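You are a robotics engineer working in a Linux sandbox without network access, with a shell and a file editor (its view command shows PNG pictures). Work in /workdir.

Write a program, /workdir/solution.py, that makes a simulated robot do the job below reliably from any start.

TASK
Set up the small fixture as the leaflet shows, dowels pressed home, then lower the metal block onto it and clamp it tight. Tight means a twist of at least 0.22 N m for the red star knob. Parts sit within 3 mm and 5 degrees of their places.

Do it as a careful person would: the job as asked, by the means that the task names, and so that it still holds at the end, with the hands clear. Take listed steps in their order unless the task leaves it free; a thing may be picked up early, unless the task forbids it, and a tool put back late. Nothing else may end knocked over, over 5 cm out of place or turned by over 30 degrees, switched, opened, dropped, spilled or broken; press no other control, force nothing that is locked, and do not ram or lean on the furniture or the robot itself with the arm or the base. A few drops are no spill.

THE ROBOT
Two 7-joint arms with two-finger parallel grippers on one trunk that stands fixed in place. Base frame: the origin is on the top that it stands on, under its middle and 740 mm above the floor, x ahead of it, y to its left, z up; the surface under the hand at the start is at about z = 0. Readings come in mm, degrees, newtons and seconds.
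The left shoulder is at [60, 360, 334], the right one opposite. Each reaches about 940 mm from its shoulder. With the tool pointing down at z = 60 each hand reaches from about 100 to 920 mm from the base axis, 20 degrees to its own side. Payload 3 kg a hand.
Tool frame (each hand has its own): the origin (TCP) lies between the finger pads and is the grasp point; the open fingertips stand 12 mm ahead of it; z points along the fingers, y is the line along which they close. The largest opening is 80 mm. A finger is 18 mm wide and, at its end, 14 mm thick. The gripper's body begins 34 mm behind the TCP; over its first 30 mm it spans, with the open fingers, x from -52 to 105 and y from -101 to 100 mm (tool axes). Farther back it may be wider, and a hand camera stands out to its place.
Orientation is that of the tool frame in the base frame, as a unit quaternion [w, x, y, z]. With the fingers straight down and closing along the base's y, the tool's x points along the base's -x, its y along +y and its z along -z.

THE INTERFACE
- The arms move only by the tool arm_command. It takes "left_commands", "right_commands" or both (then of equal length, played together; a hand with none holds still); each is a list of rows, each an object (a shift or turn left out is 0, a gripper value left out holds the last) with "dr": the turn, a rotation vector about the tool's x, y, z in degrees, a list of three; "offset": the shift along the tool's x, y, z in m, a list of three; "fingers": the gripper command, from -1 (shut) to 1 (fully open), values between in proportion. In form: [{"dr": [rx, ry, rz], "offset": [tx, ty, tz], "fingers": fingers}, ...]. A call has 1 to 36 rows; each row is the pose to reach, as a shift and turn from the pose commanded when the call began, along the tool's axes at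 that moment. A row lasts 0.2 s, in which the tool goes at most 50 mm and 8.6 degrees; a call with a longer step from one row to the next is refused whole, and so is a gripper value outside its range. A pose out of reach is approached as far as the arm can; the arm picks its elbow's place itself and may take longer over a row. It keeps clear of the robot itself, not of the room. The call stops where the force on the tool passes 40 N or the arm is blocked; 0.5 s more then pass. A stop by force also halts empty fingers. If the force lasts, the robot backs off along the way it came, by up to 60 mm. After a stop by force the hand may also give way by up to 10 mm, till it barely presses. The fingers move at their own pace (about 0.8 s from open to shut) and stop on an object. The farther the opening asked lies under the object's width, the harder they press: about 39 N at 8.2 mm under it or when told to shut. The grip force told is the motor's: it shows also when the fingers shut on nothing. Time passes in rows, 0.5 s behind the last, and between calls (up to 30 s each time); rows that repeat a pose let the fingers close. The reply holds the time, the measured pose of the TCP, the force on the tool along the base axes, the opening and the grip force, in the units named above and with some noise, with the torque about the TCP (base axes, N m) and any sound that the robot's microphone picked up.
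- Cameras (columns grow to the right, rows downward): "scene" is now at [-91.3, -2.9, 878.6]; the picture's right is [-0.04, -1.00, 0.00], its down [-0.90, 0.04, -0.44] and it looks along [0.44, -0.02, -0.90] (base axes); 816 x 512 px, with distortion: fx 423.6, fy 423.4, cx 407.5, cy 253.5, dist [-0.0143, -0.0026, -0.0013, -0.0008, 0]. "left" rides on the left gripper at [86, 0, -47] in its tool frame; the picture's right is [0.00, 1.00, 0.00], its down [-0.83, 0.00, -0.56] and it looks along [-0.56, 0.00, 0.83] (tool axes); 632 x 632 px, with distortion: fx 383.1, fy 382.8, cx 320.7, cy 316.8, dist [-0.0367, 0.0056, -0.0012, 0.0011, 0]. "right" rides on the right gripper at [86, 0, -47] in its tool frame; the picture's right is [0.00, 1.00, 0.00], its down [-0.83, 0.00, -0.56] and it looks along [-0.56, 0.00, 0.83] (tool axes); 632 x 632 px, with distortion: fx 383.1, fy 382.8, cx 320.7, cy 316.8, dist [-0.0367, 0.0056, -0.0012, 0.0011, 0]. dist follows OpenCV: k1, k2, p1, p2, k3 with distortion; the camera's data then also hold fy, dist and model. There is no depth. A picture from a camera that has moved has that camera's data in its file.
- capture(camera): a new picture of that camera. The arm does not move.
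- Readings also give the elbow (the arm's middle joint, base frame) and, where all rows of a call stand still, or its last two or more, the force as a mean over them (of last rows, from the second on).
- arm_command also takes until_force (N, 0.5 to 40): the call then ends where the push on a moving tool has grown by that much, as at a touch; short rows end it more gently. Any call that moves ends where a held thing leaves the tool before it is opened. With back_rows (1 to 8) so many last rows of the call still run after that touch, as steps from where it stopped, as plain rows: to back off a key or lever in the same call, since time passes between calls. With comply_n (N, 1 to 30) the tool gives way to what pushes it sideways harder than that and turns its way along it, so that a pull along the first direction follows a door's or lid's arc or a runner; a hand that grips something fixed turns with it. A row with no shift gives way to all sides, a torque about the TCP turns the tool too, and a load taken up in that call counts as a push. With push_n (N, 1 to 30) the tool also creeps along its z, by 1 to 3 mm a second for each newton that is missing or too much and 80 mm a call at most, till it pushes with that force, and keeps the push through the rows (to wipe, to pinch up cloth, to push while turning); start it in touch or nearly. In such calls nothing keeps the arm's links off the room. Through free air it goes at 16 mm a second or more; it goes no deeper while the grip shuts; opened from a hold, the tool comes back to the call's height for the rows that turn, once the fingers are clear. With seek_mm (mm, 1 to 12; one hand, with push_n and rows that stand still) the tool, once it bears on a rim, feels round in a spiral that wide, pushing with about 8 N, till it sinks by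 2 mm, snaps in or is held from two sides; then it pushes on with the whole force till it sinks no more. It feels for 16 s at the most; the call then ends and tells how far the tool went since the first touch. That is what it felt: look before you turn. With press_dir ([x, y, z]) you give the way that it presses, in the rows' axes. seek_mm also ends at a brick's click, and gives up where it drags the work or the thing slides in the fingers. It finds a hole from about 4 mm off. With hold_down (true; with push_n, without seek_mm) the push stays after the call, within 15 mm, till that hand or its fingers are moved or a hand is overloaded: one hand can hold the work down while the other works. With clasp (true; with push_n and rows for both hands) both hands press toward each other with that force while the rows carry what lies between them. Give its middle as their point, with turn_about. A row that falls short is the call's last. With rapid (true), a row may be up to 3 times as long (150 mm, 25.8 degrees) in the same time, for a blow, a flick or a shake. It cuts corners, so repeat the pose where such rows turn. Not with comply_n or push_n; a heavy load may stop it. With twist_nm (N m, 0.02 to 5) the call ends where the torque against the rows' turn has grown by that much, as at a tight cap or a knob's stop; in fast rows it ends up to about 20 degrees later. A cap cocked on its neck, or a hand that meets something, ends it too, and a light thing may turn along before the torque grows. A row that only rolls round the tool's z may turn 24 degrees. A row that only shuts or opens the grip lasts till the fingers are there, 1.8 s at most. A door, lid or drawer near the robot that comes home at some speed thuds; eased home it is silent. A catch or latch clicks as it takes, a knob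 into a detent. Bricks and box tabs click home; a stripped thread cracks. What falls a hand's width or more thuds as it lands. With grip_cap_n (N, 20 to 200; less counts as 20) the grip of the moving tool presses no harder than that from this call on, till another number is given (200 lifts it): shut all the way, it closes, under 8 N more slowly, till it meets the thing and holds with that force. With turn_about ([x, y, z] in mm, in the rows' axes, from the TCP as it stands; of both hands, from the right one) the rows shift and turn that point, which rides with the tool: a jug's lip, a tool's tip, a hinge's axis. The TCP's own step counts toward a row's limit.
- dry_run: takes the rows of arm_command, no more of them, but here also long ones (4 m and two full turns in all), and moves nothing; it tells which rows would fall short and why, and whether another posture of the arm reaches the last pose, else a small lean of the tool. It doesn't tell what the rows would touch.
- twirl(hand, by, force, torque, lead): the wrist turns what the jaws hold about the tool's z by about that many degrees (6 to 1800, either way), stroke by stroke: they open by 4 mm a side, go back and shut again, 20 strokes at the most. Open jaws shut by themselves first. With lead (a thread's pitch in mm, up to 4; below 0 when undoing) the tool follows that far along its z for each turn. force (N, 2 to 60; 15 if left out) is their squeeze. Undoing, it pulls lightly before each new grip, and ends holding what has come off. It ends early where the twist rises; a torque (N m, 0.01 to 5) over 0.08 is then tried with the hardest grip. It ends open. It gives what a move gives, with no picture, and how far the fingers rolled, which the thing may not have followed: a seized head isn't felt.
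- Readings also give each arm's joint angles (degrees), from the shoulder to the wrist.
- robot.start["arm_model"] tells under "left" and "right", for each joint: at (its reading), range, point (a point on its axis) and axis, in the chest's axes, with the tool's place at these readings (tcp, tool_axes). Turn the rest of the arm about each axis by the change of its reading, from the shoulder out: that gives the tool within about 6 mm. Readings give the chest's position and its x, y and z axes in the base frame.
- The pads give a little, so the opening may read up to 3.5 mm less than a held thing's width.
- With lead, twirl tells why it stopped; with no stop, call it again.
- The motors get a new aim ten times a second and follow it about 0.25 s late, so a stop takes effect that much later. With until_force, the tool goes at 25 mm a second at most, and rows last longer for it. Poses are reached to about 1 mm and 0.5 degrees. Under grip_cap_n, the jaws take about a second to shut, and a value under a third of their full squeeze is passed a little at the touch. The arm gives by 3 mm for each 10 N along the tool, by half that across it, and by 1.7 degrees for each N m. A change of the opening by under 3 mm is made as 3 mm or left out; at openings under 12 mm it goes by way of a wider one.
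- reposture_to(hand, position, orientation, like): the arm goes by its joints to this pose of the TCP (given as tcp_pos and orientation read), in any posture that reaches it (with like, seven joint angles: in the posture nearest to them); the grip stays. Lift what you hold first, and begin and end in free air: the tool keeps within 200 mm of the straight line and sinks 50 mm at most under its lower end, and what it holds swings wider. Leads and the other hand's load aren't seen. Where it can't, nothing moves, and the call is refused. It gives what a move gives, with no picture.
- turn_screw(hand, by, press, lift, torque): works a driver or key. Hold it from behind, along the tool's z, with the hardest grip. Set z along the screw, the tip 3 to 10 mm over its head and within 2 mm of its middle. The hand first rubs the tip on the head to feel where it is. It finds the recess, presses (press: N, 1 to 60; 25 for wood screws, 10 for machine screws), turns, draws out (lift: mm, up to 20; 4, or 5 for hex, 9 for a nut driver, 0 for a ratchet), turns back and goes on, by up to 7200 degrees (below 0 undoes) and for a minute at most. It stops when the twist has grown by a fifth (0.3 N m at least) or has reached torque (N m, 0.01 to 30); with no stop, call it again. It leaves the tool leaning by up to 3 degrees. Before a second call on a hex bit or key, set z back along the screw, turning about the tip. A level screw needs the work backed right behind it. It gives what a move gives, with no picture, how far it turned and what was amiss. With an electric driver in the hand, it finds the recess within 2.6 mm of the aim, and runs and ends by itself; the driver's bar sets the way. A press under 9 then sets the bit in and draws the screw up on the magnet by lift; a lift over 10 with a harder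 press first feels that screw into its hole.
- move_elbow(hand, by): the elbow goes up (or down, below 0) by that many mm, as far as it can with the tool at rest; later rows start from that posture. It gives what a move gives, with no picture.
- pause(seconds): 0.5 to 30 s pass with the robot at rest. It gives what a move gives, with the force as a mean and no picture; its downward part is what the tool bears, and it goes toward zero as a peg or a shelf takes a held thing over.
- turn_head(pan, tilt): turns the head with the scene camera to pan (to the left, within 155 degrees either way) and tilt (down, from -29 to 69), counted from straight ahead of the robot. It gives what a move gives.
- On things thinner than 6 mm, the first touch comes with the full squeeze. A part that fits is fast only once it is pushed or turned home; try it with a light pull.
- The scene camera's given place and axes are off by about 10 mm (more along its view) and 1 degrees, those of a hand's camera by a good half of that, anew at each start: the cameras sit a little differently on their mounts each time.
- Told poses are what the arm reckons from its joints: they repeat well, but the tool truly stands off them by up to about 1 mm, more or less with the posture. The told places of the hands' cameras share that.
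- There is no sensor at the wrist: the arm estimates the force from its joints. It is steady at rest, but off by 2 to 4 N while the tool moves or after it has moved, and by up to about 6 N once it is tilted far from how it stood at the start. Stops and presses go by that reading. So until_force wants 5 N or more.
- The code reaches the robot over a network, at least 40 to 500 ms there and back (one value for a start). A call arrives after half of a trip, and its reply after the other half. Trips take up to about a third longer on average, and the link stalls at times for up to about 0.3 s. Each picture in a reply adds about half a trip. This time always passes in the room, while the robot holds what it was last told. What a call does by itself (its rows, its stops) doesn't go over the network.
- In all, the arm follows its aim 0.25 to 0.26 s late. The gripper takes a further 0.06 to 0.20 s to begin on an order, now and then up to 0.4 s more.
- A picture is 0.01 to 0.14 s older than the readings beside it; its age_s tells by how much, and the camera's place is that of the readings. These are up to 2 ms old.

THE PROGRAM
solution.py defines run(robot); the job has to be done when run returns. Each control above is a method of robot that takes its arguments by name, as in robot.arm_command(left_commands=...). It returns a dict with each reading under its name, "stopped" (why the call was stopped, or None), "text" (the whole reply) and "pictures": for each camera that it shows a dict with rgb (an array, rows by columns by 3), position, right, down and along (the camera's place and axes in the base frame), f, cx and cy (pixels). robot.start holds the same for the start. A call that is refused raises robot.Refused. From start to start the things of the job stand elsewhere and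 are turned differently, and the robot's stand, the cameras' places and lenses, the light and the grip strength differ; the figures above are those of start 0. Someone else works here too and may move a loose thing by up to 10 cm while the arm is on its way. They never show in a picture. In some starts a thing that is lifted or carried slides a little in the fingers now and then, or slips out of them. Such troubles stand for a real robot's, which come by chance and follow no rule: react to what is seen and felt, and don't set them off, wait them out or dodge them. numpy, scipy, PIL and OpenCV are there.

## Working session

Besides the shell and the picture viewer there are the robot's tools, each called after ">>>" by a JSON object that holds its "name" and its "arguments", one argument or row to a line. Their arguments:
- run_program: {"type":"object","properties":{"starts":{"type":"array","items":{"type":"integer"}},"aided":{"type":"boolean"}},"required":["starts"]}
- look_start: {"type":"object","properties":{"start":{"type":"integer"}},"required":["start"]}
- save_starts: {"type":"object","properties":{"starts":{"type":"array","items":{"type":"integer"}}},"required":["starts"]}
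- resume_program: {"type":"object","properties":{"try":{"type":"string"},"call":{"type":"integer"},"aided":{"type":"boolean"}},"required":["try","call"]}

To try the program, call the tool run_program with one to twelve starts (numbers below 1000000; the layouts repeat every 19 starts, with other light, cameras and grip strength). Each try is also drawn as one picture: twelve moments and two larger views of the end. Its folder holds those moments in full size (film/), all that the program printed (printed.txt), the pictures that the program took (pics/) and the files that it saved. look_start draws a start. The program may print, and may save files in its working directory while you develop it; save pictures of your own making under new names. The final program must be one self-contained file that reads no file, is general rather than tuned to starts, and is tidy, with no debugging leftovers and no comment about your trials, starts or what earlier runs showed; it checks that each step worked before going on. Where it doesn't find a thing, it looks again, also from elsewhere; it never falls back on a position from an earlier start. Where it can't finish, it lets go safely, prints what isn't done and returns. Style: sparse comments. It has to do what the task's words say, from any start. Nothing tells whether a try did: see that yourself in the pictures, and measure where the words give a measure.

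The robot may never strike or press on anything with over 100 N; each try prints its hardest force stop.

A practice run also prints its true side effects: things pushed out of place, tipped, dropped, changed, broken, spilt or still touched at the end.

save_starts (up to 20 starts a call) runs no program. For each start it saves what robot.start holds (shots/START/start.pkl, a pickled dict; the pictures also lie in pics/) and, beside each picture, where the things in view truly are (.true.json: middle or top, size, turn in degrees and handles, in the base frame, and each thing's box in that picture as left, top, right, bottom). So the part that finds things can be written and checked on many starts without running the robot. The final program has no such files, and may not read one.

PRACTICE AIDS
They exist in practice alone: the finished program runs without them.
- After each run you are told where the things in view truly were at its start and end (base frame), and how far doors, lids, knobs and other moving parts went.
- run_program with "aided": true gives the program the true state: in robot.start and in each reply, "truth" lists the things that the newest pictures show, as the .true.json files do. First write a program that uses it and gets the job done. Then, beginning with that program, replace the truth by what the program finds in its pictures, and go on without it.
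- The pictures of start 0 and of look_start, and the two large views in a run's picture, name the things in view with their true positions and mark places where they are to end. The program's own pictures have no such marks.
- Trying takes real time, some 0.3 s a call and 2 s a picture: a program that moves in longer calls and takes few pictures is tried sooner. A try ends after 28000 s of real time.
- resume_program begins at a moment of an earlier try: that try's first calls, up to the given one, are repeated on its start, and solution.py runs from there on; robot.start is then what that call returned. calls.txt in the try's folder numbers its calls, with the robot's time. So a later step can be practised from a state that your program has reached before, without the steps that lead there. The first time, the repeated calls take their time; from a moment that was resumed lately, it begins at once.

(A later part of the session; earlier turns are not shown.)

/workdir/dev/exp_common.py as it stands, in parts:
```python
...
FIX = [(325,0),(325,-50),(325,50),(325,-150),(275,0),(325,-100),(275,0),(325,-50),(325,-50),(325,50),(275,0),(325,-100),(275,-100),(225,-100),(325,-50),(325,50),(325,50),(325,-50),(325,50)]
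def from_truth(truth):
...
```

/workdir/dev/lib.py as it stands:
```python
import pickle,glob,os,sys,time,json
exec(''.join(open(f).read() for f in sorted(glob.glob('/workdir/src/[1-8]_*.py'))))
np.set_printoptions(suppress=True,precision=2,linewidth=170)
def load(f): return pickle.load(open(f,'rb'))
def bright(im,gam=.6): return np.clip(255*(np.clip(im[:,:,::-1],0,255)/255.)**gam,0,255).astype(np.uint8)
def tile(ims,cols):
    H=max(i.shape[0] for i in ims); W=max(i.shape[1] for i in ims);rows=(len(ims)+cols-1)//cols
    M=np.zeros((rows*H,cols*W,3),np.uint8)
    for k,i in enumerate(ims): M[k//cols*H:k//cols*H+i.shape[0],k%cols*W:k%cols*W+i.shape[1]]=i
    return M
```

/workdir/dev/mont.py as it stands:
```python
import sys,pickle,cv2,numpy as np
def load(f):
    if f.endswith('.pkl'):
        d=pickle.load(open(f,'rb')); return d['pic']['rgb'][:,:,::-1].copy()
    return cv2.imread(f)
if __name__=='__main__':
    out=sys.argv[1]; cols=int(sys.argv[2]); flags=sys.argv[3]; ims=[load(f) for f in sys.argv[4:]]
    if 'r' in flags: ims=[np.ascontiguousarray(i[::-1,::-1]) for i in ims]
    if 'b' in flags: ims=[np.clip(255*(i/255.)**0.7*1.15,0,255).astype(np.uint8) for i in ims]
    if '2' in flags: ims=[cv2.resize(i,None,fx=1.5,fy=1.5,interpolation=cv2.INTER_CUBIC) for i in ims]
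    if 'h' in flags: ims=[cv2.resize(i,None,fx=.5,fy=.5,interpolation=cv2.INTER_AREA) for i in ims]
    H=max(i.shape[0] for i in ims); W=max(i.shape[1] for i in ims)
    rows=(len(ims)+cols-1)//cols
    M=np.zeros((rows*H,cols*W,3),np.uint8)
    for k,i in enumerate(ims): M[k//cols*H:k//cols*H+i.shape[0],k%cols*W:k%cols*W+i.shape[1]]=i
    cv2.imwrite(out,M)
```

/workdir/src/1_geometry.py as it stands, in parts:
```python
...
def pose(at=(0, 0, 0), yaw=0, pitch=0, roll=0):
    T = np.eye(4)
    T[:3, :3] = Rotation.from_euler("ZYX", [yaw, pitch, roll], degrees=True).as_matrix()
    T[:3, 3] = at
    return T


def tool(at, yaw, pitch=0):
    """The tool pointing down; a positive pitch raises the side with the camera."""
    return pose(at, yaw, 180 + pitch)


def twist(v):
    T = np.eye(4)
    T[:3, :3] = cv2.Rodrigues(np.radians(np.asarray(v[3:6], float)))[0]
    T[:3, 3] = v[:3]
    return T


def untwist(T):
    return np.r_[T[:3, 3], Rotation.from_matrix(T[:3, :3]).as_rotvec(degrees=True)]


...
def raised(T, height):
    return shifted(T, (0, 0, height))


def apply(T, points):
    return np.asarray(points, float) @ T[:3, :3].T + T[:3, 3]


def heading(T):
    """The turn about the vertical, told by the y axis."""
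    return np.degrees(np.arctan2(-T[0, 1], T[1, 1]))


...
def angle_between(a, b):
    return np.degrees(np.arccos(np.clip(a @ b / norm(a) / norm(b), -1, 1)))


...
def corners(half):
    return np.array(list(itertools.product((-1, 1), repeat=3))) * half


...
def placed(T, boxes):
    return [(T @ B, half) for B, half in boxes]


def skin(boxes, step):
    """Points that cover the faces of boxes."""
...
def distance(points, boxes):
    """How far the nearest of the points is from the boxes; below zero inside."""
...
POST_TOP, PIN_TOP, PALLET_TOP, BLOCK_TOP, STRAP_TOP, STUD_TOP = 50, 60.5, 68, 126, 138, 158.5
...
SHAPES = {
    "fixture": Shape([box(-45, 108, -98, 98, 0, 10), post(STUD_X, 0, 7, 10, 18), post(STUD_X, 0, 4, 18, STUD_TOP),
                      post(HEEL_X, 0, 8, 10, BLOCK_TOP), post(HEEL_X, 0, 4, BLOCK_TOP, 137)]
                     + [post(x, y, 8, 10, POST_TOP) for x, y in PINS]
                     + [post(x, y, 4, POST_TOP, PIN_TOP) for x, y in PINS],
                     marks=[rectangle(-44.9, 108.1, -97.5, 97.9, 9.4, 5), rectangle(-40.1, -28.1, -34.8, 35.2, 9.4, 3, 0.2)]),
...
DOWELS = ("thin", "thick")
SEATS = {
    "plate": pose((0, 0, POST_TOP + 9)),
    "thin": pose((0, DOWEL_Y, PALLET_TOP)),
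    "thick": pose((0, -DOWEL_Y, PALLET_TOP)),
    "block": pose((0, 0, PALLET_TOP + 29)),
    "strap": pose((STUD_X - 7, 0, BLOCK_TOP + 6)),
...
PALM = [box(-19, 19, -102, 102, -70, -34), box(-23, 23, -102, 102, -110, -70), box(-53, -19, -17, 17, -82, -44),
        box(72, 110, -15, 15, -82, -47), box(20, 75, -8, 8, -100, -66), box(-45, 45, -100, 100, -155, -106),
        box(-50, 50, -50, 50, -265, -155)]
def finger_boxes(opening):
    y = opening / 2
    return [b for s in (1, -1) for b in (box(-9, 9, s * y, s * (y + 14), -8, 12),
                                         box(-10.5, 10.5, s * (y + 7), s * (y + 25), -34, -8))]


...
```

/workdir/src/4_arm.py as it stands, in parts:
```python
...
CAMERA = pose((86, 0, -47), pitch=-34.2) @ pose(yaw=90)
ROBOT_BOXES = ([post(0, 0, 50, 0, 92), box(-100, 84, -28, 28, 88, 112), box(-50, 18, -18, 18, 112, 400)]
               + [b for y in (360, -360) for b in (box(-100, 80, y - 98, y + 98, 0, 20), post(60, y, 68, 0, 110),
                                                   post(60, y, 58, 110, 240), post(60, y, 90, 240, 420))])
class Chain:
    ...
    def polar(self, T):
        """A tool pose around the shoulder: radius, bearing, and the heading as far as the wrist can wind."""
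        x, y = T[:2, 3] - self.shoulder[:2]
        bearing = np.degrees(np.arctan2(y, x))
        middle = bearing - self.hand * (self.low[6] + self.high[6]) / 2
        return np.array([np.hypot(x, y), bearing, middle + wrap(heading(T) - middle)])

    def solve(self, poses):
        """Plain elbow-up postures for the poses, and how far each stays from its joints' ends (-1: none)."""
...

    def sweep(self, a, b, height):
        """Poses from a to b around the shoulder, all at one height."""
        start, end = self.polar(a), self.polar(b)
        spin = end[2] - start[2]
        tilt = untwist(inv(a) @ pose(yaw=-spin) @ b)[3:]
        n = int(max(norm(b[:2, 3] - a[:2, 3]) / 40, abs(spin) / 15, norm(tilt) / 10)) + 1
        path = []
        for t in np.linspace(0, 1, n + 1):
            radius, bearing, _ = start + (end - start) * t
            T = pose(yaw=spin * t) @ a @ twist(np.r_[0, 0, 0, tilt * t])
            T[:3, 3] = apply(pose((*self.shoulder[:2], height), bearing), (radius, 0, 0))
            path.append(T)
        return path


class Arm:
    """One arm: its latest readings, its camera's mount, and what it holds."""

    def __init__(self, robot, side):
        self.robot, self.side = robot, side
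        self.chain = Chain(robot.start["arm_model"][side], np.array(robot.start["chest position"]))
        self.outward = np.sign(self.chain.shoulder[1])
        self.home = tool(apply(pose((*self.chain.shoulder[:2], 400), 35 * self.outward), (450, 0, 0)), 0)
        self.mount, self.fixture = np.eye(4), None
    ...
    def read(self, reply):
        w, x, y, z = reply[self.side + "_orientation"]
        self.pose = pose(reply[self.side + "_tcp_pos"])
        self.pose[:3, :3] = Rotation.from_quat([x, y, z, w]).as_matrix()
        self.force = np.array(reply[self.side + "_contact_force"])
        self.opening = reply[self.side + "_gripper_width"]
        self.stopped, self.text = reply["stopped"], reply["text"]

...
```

```bash
cd /workdir; grep -v "^left_\|^right_\|^chest\|^head\|^\[{" runs/007_start8/printed.txt | cut -c1-300; grep "joint angles" runs/007_start8/printed.txt; python3 dev/mont.py dev/a.png 4 rbh runs/007_start8/[0-9]*.pkl
```

```text
calib right [326.34 -50.16   0.17   0.05   0.04   0.49] [ 1.56  7.58  7.82  0.32 -0.07 -0.22] 0.2282696403466153
calib left [324.62 -49.58   0.12   0.06   0.04   0.08] [ -1.99   1.62 -14.87  -0.08   0.17  -0.16] 0.1791765983691136
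[(array([252.93, 324.23,   8.93,  -0.01,   0.02, -74.15]), 0.75), (array([253.82, 324.79,   8.75,   0.  ,   0.01, 106.01]), 0.4339622641509434)]
ik (array([[-55.68, -75.49, 138.08, 174.  , -16.7 , -33.  , -52.39],
       [ 62.68,  31.58,  -0.14, 114.42, -15.  ,  62.05, -17.03]]), array([-1.  , 59.58])) -164.15015877491163
TRAVEL FAILED clock: 72.3
left hand out of reach, approached as far as the arm can: row 6 (row 6: the arm would meet the robot's body; short by 5.0 mm and 9.0 degrees)
left joints allow a turn about the tool's z of: [0.0, -20.0]
[253.19 324.18   8.92  -0.02   0.02 -74.21] 0.8217821782178217
h25 left at [251.6 288.1 200. ] f [-0.1 -2.3  2.3] open 79.9 stop None
down left at [251.6 288.1 200. ] f [-0.2 -2.3  2.3] open 79.9 stop None
[  99.26   34.27 -154.79   31.67    3.    -52.13]
[253.18 324.09   8.96  -0.03   0.03 -74.25] 0.8564356435643564
shut left at [251.6 288.1 199.9] f [-0.2 -2.2  2.2] open 0.0 stop None
clock: 76.5
left joints allow a turn about the tool's z of: [0.0, -20.0]
[253.2  324.09   8.97  -0.02   0.03 -74.22] 0.8415841584158416
lift left at [251.5 287.7 209.8] f [ 0.7 -1.6  2.7] open 0.0 stop None
clock: 77.9
left hand out of reach, approached as far as the arm can: row 2 (row 2: the arm would meet the robot's body; short by 6.0 mm and 0.0 degrees)
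left joints allow a turn about the tool's z of: [0.0, -20.0]
slip [-0.17  0.45 -8.19  1.43 -1.05 -0.16] 0.736318407960199
TRAVEL FAILED clock: 81.5
left hand out of reach, approached as far as the arm can: row 12 (row 12: joint 1 at its end (1 is at the shoulder); short by 14.0 mm and 2.0 degrees)
left joints allow a turn about the tool's z of: [270.0, -60.0]
over left at [363.2 -43.7 198.8] f [-0.7 -1.3 -0.9] open 0.0 stop None
slip [ 0.65  3.2   5.03  3.15 -1.64  1.08] 0.32338308457711445
fix [-0.17  0.13 -0.01 -0.03  0.01  0.06] 1.0
20 left at [366.9 -49.5 272.7] f [-1.  -1.8 -1.8] open 0.0 stop None
[-0.29  1.62 20.74  0.31 -0.12 -0.16]
14 left at [367.4 -50.5 266. ] f [ 0.2 -1.8 -0.3] open 0.0 stop None
[ 0.52 -1.11 13.97 -0.17 -0.21 -0.04]
seat left at [367.9 -49.7 248.5] f [ 0.9 -0.8 -0.7] open 0.0 stop None
[-0.71 -0.69 -3.14 -0.29  0.3  -0.09]
clock: 90.1
left joints allow a turn about the tool's z of: [270.0, -70.0]
open left at [367.9 -49.7 248.5] f [ 0.9 -0.8 -0.6] open 66.0 stop None
up left at [368.1 -49.4 309.1] f [-0.4 -1.1 -1.5] open 66.0 stop None
seated [-2.26 -0.15 -0.01  0.   -0.    0.65] 0.38974358974358975
TRAVEL FAILED clock: 96.1
left hand out of reach, approached as far as the arm can: row 4 (row 4: joint 1 at its end (1 is at the shoulder); short by 5.0 mm and 3.0 degrees)
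left joints allow a turn about the tool's z of: [260.0, -70.0]
TRAVEL FAILED clock: 97.8
left hand out of reach, approached as far as the arm can: row 4 (row 4: joint 1 at its end (1 is at the shoulder); short by 35.0 mm and 1.0 degrees)
left joints allow a turn about the tool's z of: [260.0, -70.0]
left_joint angles: [96.7, -72.2, -58.0, 173.9, -63.6, 107.8, -12.1]
right_joint angles: [-26.5, -19.7, -7.6, 129.3, -2.9, 70.1, -32.5]
left_joint angles: [96.8, -72.1, -58.1, 173.8, -63.6, 107.8, -12.1]
right_joint angles: [-26.4, -19.7, -7.6, 129.3, -2.9, 70.1, -32.6]
left_joint angles: [97.1, -73.3, -56.2, 173.1, -61.9, 109.5, -12.4]
right_joint angles: [-26.4, -19.7, -7.6, 129.3, -2.9, 70.1, -32.6]
left_joint angles: [163.6, -74.0, -92.4, 105.5, -46.2, 100.8, 57.6]
right_joint angles: [-26.4, -19.7, -7.6, 129.3, -2.9, 70.2, -32.5]
left_joint angles: [162.6, -73.3, -87.9, 103.2, -42.3, 102.5, 57.4]
right_joint angles: [-26.4, -19.7, -7.6, 129.3, -2.9, 70.2, -32.5]
left_joint angles: [163.8, -60.6, -94.0, 103.0, -33.3, 98.3, 48.9]
right_joint angles: [-26.4, -19.7, -7.6, 129.3, -2.9, 70.2, -32.5]
left_joint angles: [163.5, -48.4, -91.5, 95.0, -21.7, 105.6, 45.5]
right_joint angles: [-26.4, -19.7, -7.6, 129.3, -2.9, 70.2, -32.5]
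```

View /workdir/dev/a.png

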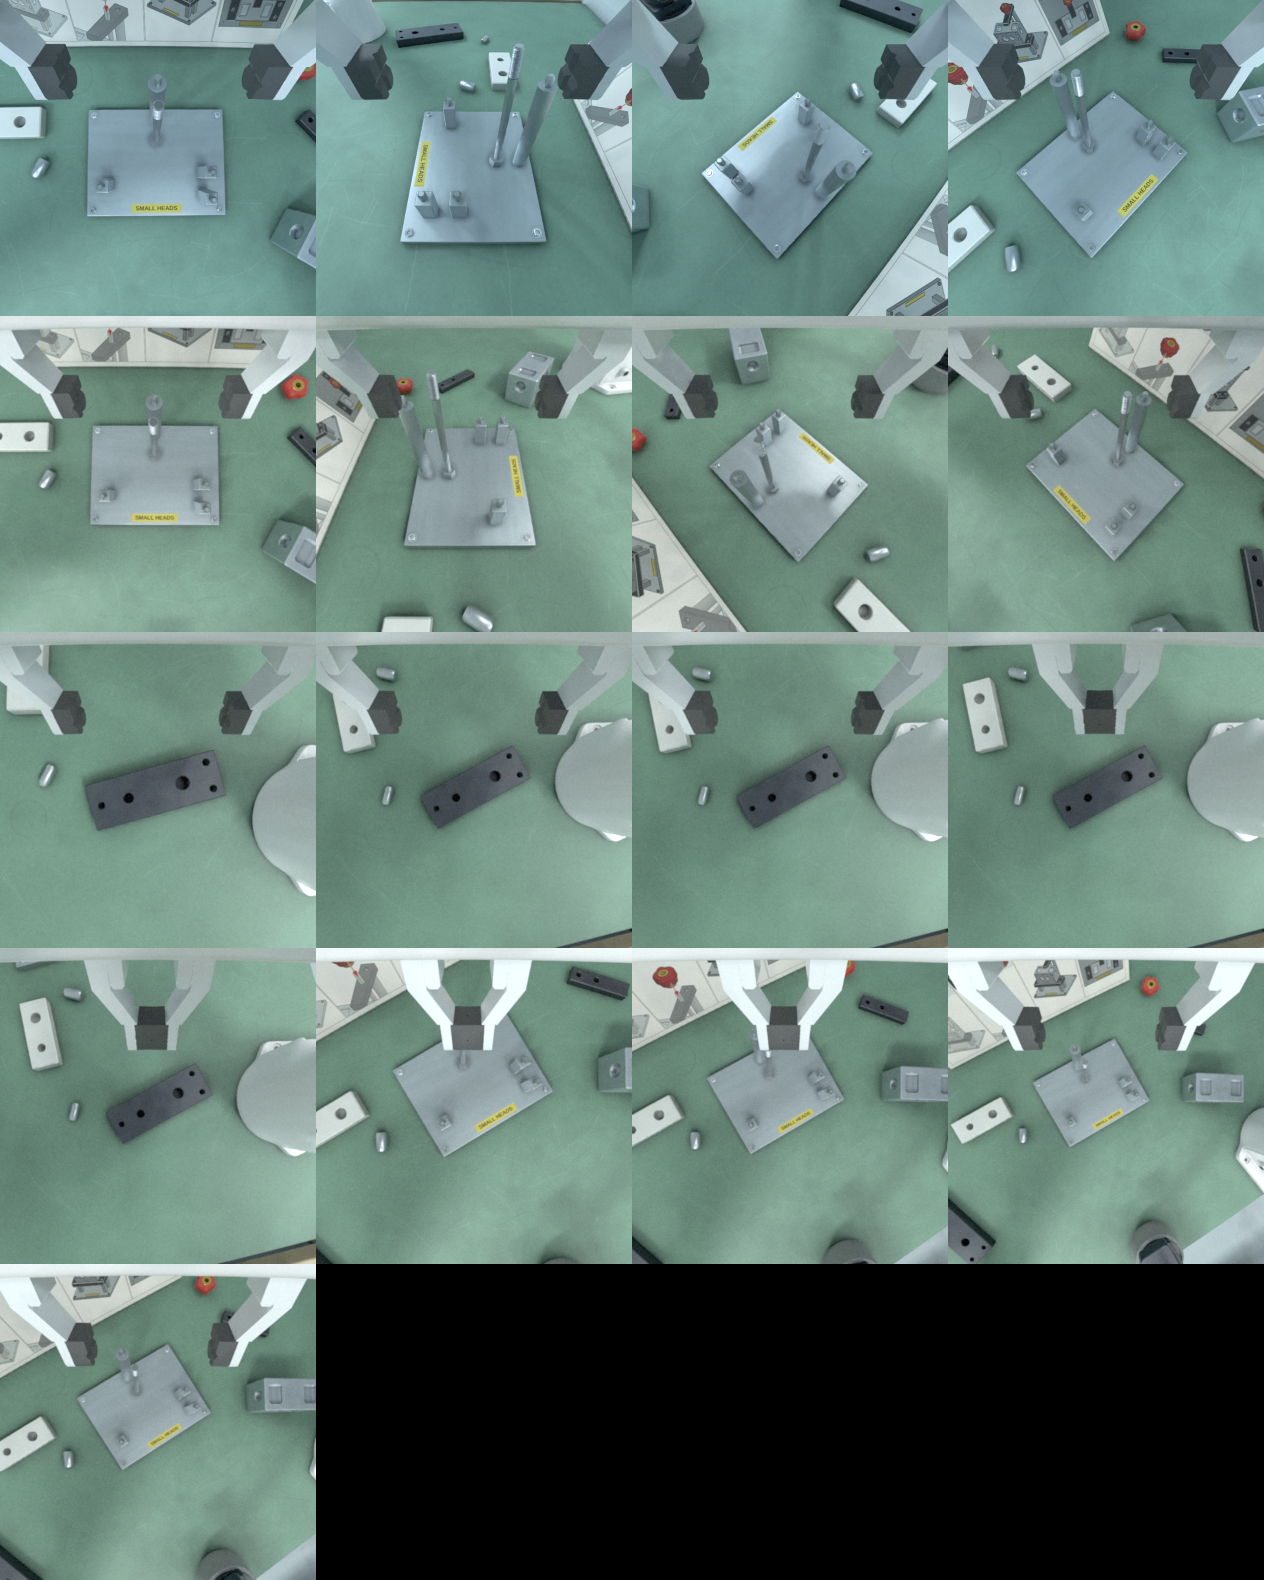

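```bash
cd /workdir; python3 - <<'EOF'
import re
s=open('src/4_arm.py').read()
old=s[s.index("    def sweep(self, a, b, height):"):s.index("class Arm:")]
new='''    def sweep(self, a, b):
        """Poses from a to b around the shoulder."""
        start, end = np.r_[self.polar(a), a[2, 3]], np.r_[self.polar(b), b[2, 3]]
        spin = end[2] - start[2]
        tilt = untwist(inv(a) @ pose(yaw=-spin) @ b)[3:]
        n = int(max(norm(b[:3, 3] - a[:3, 3]) / 40, abs(spin) / 15, norm(tilt) / 10)) + 1
        path = []
        for t in np.linspace(0, 1, n + 1):
            radius, bearing, _, height = start + (end - start) * t
            T = pose(yaw=spin * t) @ a @ twist(np.r_[0, 0, 0, tilt * t])
            T[:3, 3] = apply(pose((*self.shoulder[:2], height), bearing), (radius, 0, 0))
            path.append(T)
        return path


'''
open('src/4_arm.py','w').write(s.replace(old,new))
EOF
cat > src/5_plan.py <<'EOF'
# ---------------------------------------------------------------- planning

WIDTHS = {"plate": 56, "block": 56, "strap": 24, "knob": 38, "thin": 12, "thick": 16}
HAND_CORNERS = np.vstack([apply(B, corners(half)) for B, half in PALM])
JAW_SLACK = 16
DOWEL_START = 7.5


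def tip_depth(pitch):
    """How far the pads' lowest corner lies under the TCP."""
    return 12 * np.cos(np.radians(pitch)) + 9 * abs(np.sin(np.radians(pitch)))


def grasps(name):
    """Tool poses in the frame of a part, each with a cost."""
    floor = 1.5 - SHAPES[name].half[2]
    if name in ("plate", "block"):
        for side, pitch, off in itertools.product((1, -1), (0, 15, 30, 40), (0, 12, 18, 24, 30, 38)):
            z = floor + tip_depth(pitch) if name == "plate" else 17
            yield tool((0, -side * off, z), -90 * side, pitch), off / 8 + pitch / 40
    elif name == "strap":
        for yaw, pitch, x in itertools.product((0, 180), (0, 20, -12), (-10, -22, -34, 22)):
            yield tool((x, 0, floor + tip_depth(pitch)), yaw, pitch), abs(x) / 15 + abs(pitch) / 15 + (yaw == 0) / 2
    elif name == "knob":
        yield tool((0, 0, 4), 0), 0
    else:
        for pitch in (55, 45, 35, -22):
            at = (tip_depth(90 - abs(pitch)) + DOWEL_START - 12.5, 0, 1.2 - SHAPES[name].half[0] + tip_depth(pitch))
            yield pose(pitch=-90) @ tool(at, 180 * (pitch < 0), pitch), abs(pitch - 45) / 60


def alike(name, T):
    """The poses in which a lying part looks the same."""
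    turns = {"knob": range(0, 360, 36), "thin": (0, 180), "thick": (0, 180)}.get(name, (0,))
    return [pose(T[:3, 3], turn) @ pose(-T[:3, 3]) @ T for turn in turns]


def seats(name):
    """The poses in the fixture in which a part may be let go."""
    if name in DOWELS:
        return [pose((*SEATS[name][:2, 3], PALLET_TOP + 14 - DOWEL_START), yaw) for yaw in range(0, 360, 15)]
    if name == "knob":
        return [SEATS[name] @ pose(yaw=yaw) for yaw in range(0, 360, 30)]
    return [SEATS[name]]


def looking(target, yaw, pitch, span):
    """The tool pose that aims the hand's camera at a point."""
    camera = tool((0, 0, 0), yaw, pitch) @ CAMERA
    return tool(target - camera[:3, 2] * span - camera[:3, 3], yaw, pitch)


class Room:
    """What stands around one arm, as boxes and as points."""

    def __init__(self, arm, things, extra=()):
        extra = ROBOT_BOXES + list(extra)
        self.chain = arm.chain
        self.boxes = [b for name, T in things.items() for b in placed(T, SHAPES[name].boxes)]
        self.points = np.vstack([apply(T, SHAPES[name].points) for name, T in things.items()] + [skin(extra, 20)])

    def near(self, centre, radius):
        return self.points[norm(self.points - centre, axis=1) < radius]

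    def gap(self, T, opening, load=()):
        """The least distance from a hand with its load to anything; the table counts for the palm alone."""
        points = self.near(apply(T, (0, 0, -90)), 240)
        return min(distance(points, placed(T, PALM + finger_boxes(opening) + list(load))),
                   apply(T, HAND_CORNERS)[:, 2].min(), 60)

    def strain(self, poses, opening, lifts=(0, 30, 60), least=4):
        """A cost for each pose with its way up: high where it is tight or hard to reach, infinite if impossible."""
        costs = np.full(len(poses), np.inf)
        if not len(poses):
            return costs
        _, play, joints = self.chain.solve([raised(T, lift) for lift in (lifts[0], lifts[-1]) for T in poses])
        play = play.reshape(2, -1).min(0)
        for k in np.flatnonzero(play > 6):
            links = np.vstack([np.linspace(joints[k, 3], joints[k, 5], 6), joints[k, 6]])
            if min(links[:, 2].min(), distance(links, self.boxes)) < 80 or self.gap(poses[k], opening) < least:
                continue
            gap = min(self.gap(raised(poses[k], lift), opening) for lift in lifts)
            if gap >= least:
                costs[k] = 4 * least / gap + 25 / min(play[k], 40)
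        return costs

    def route(self, a, b, opening, load=()):
        """A way from a to b that rises no higher than it must."""
        need = min(20, self.gap(raised(a, 400), opening, load), self.gap(raised(b, 400), opening, load))
        for floor in range(int(min(a[2, 3], b[2, 3])), 480, 25):
            path = self.chain.sweep(*(raised(T, max(0, floor - T[2, 3])) for T in (a, b)))
            if all(self.gap(T, opening, load) >= need for T in path):
                break
        return path + [b]
EOF
cat > dev/t6.py <<'EOF'
from lib import *
exec(open('/workdir/dev/exp_common.py').read())
def layout(s):
    th={}
    for c in ['scene','left','right']:
        th.update(from_truth(json.load(open(f'/workdir/shots/{s}/pics/000_{c}.true.json'))['things']))
    th['fixture']=pose((*FIX[s],0)); return th
if __name__=='__main__':
  for s in range(19):
    class R: start=load(f'shots/{s}/start.pkl')
    arms=[Arm(R,h) for h in('left','right')]
    th=layout(s); F=th['fixture']; out=[]
    t0=time.time()
    for name in('plate','thin','thick','block','strap','knob'):
        if name not in th: continue
        res=[]
        for flip in ((0,180) if name in('plate','block','strap') else (0,)):
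            best=(np.inf,'');anypick=False
            for a in arms:
                room=Room(a,{n:T for n,T in th.items() if n!=name})
                for g,c in grasps(name):
                    ps=room.strain([T@g for T in alike(name,th[name]@pose(yaw=flip))],WIDTHS[name]+JAW_SLACK)
                    if not np.isfinite(ps.min()): continue
                    anypick=True
                    S=[F@T@g for T in seats(name)]
                    ss=room.strain(S,WIDTHS[name]+8,(0,30,60,90))
                    tot=c+ps.min()+ss.min()
                    if tot<best[0]: best=(tot,f'{a.side[0]} c{c:.1f} p{ps.min():.1f} s{ss.min():.1f} tilt{angle_between(S[ss.argmin()][:3,2],np.array([0,0,-1.])):.0f} y{heading(S[ss.argmin()]):.0f}')
            res.append(best[1] or ('MOVE' if anypick else 'DRAG'))
        out.append(f'{name}: '+' | '.join(res))
        th[name]=F@SEATS[name]
    print(s,round(time.time()-t0),'\n   '+'\n   '.join(out),flush=True)
EOF
python3 dev/t6.py
```

```text
0 10 
   plate: r c3.0 p1.2 s2.4 tilt30 y90 | l c3.2 p2.5 s2.1 tilt40 y-90
   thin: MOVE
   thick: MOVE
   block: l c3.0 p0.9 s2.4 tilt30 y-90 | l c3.4 p1.2 s2.1 tilt15 y-90
   strap: DRAG | DRAG
   knob: DRAG
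1 10 
   plate: r c3.0 p1.2 s2.4 tilt30 y90 | l c3.2 p3.0 s2.1 tilt40 y-90
   thin: MOVE
   thick: MOVE
   block: r c3.2 p3.2 s2.0 tilt40 y90 | l c3.4 p0.9 s2.1 tilt15 y-90
   strap: r c2.0 p1.5 s2.6 tilt20 y180 | r c1.5 p2.8 s2.9 tilt12 y180
   knob: r c0.0 p1.3 s2.3 tilt0 y180
2 10 
   plate: l c4.0 p5.1 s1.8 tilt40 y-90 | r c3.0 p1.3 s2.4 tilt30 y90
   thin: MOVE
   thick: DRAG
   block: r c3.2 p1.7 s2.0 tilt40 y90 | l c3.2 p1.1 s2.0 tilt40 y-90
   strap: l c2.0 p2.9 s2.6 tilt20 y180 | l c3.3 p1.8 s2.5 tilt20 y-0
   knob: l c0.0 p0.9 s2.3 tilt0 y180
3 10 
   plate: r c3.0 p1.2 s2.8 tilt30 y90 | r c3.0 p1.2 s2.8 tilt30 y90
   thin: DRAG
   thick: MOVE
   block: l c3.4 p2.0 s2.1 tilt15 y-90 | l c4.8 p1.2 s1.7 tilt0 y-90
   strap: MOVE | l c2.3 p4.4 s2.6 tilt12 y180
4 9 
   plate: l c3.0 p6.5 s2.4 tilt30 y-90 | r c5.1 p2.1 s1.4 tilt15 y90
   thin: MOVE
   thick: MOVE
   block: l c3.0 p1.0 s2.4 tilt30 y-90 | r c3.2 p3.7 s2.0 tilt40 y90
   strap: r c2.0 p5.4 s2.5 tilt20 y180 | r c2.3 p3.5 s2.7 tilt12 y180
   knob: DRAG
5 13 
   plate: r c3.0 p1.4 s2.6 tilt30 y90 | r c3.0 p1.2 s2.6 tilt30 y90
   thin: DRAG
   thick: MOVE
   block: l c3.4 p1.5 s2.1 tilt15 y-90 | l c3.0 p1.1 s2.4 tilt30 y-90
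   strap: l c0.7 p1.2 s2.6 tilt0 y180 | l c0.7 p1.4 s2.6 tilt0 y180
   knob: r c0.0 p1.4 s2.6 tilt0 y180
6 8 
   plate: MOVE | MOVE
   thin: MOVE
   thick: DRAG
   block: l c3.2 p1.2 s2.0 tilt40 y-90 | r c3.2 p3.8 s2.0 tilt40 y90
   strap: l c0.7 p1.5 s2.9 tilt0 y180 | l c1.5 p1.2 s2.8 tilt0 y180
   knob: l c0.0 p1.2 s2.3 tilt0 y180
7 10 
   plate: r c3.0 p1.2 s2.4 tilt30 y90 | l c3.2 p3.0 s2.1 tilt40 y-90
   thin: MOVE
   thick: MOVE
   block: l c3.8 p2.9 s2.9 tilt0 y-90 | l c3.4 p3.3 s2.1 tilt15 y-90
   strap: r c2.0 p2.4 s2.8 tilt0 y-0 | r c0.7 p2.6 s3.0 tilt0 y180
   knob: l c0.0 p1.5 s2.0 tilt0 y-0
8 11 
   plate: r c3.0 p1.5 s2.4 tilt30 y90 | l c3.2 p3.2 s2.1 tilt40 y-90
   thin: MOVE
   thick: MOVE
   block: l c3.2 p1.0 s2.0 tilt40 y-90 | r c3.2 p2.9 s2.0 tilt40 y90
   strap: l c0.7 p1.1 s2.6 tilt0 y180 | l c1.2 p1.1 s2.6 tilt0 y-0
   knob: l c0.0 p1.6 s2.0 tilt0 y-0
9 9 
   plate: r c3.0 p1.4 s2.4 tilt30 y90 | MOVE
   thin: DRAG
   thick: MOVE
   block: l c3.8 p3.8 s3.4 tilt0 y-90 | l c3.2 p1.1 s2.0 tilt40 y-90
   strap: r c0.7 p1.9 s2.6 tilt0 y180 | l c0.7 p1.5 s3.0 tilt0 y180
   knob: l c0.0 p0.9 s2.3 tilt0 y-0
10 10 
   plate: r c3.0 p1.4 s2.4 tilt30 y90 | l c3.2 p3.8 s2.1 tilt40 y-90
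   thin: MOVE
   thick: MOVE
   block: r c4.8 p6.1 s1.6 tilt40 y90 | l c3.0 p2.5 s2.4 tilt30 y-90
   strap: l c0.7 p1.0 s2.9 tilt0 y180 | l c0.7 p1.0 s2.9 tilt0 y180
   knob: DRAG
11 6 
   plate: l c5.5 p4.6 s1.5 tilt30 y-90 | r c5.1 p1.3 s1.7 tilt15 y90
   thin: DRAG
   thick: MOVE
   block: DRAG | DRAG
   strap: l c2.3 p1.5 s2.6 tilt12 y180 | l c2.0 p1.4 s2.0 tilt20 y180
   knob: r c0.0 p1.0 s2.6 tilt0 y180
12 9 
   plate: r c5.1 p4.1 s2.0 tilt15 y90 | MOVE
   thin: MOVE
   thick: MOVE
   block: r c3.0 p3.7 s2.7 tilt30 y90 | l c3.4 p0.9 s2.1 tilt15 y-90
   strap: l c0.7 p2.4 s2.6 tilt0 y180 | l c2.0 p1.2 s2.0 tilt20 y180
   knob: DRAG
13 9 
   plate: MOVE | r c3.0 p1.4 s2.9 tilt30 y90
   thin: MOVE
   thick: DRAG
   block: MOVE | r c3.2 p1.2 s2.3 tilt40 y90
   strap: l c0.7 p1.2 s2.6 tilt0 y180 | l c0.7 p1.6 s2.6 tilt0 y180
14 12 
   plate: r c3.0 p1.2 s2.4 tilt30 y90 | l c3.2 p3.7 s2.1 tilt40 y-90
   thin: DRAG
   thick: MOVE
   block: l c3.4 p1.1 s2.1 tilt15 y-90 | l c3.4 p1.5 s2.1 tilt15 y-90
   strap: l c2.0 p3.6 s2.6 tilt0 y-0 | l c2.0 p3.9 s2.1 tilt20 y180
   knob: DRAG
15 10 
   plate: l c3.2 p4.8 s2.1 tilt40 y-90 | r c3.0 p2.1 s2.4 tilt30 y90
   thin: MOVE
   thick: DRAG
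   block: l c3.0 p2.2 s2.4 tilt30 y-90 | r c3.0 p1.9 s2.4 tilt30 y90
   strap: l c0.7 p1.3 s3.0 tilt0 y180 | l c0.7 p1.0 s3.0 tilt0 y180
   knob: l c0.0 p1.0 s2.3 tilt0 y-0
16 12 
   plate: r c3.0 p1.2 s2.4 tilt30 y90 | l c3.2 p3.9 s2.1 tilt40 y-90
   thin: MOVE
   thick: DRAG
   block: l c3.0 p1.3 s2.4 tilt30 y-90 | l c3.2 p1.8 s2.0 tilt40 y-90
   strap: l c0.7 p1.1 s3.0 tilt0 y180 | l c0.7 p1.2 s3.0 tilt0 y180
   knob: l c0.0 p1.2 s2.3 tilt0 y-0
17 8 
   plate: r c3.0 p1.2 s2.4 tilt30 y90 | MOVE
   thin: MOVE
   thick: MOVE
   block: l c3.0 p2.0 s2.4 tilt30 y-90 | r c3.8 p3.4 s1.8 tilt30 y90
   strap: l c0.7 p1.8 s2.6 tilt0 y180 | l c0.7 p1.7 s2.6 tilt0 y180
   knob: r c0.0 p2.1 s2.3 tilt0 y-0
18 12 
   plate: r c3.0 p1.2 s2.4 tilt30 y90 | l c3.8 p2.8 s1.8 tilt30 y-90
   thin: DRAG
   thick: DRAG
   block: r c3.2 p1.7 s2.0 tilt40 y90 | l c3.0 p1.0 s2.4 tilt30 y-90
   strap: l c0.7 p1.1 s3.0 tilt0 y180 | l c0.7 p1.1 s3.0 tilt0 y180
   knob: l c0.0 p1.1 s2.3 tilt0 y180
```

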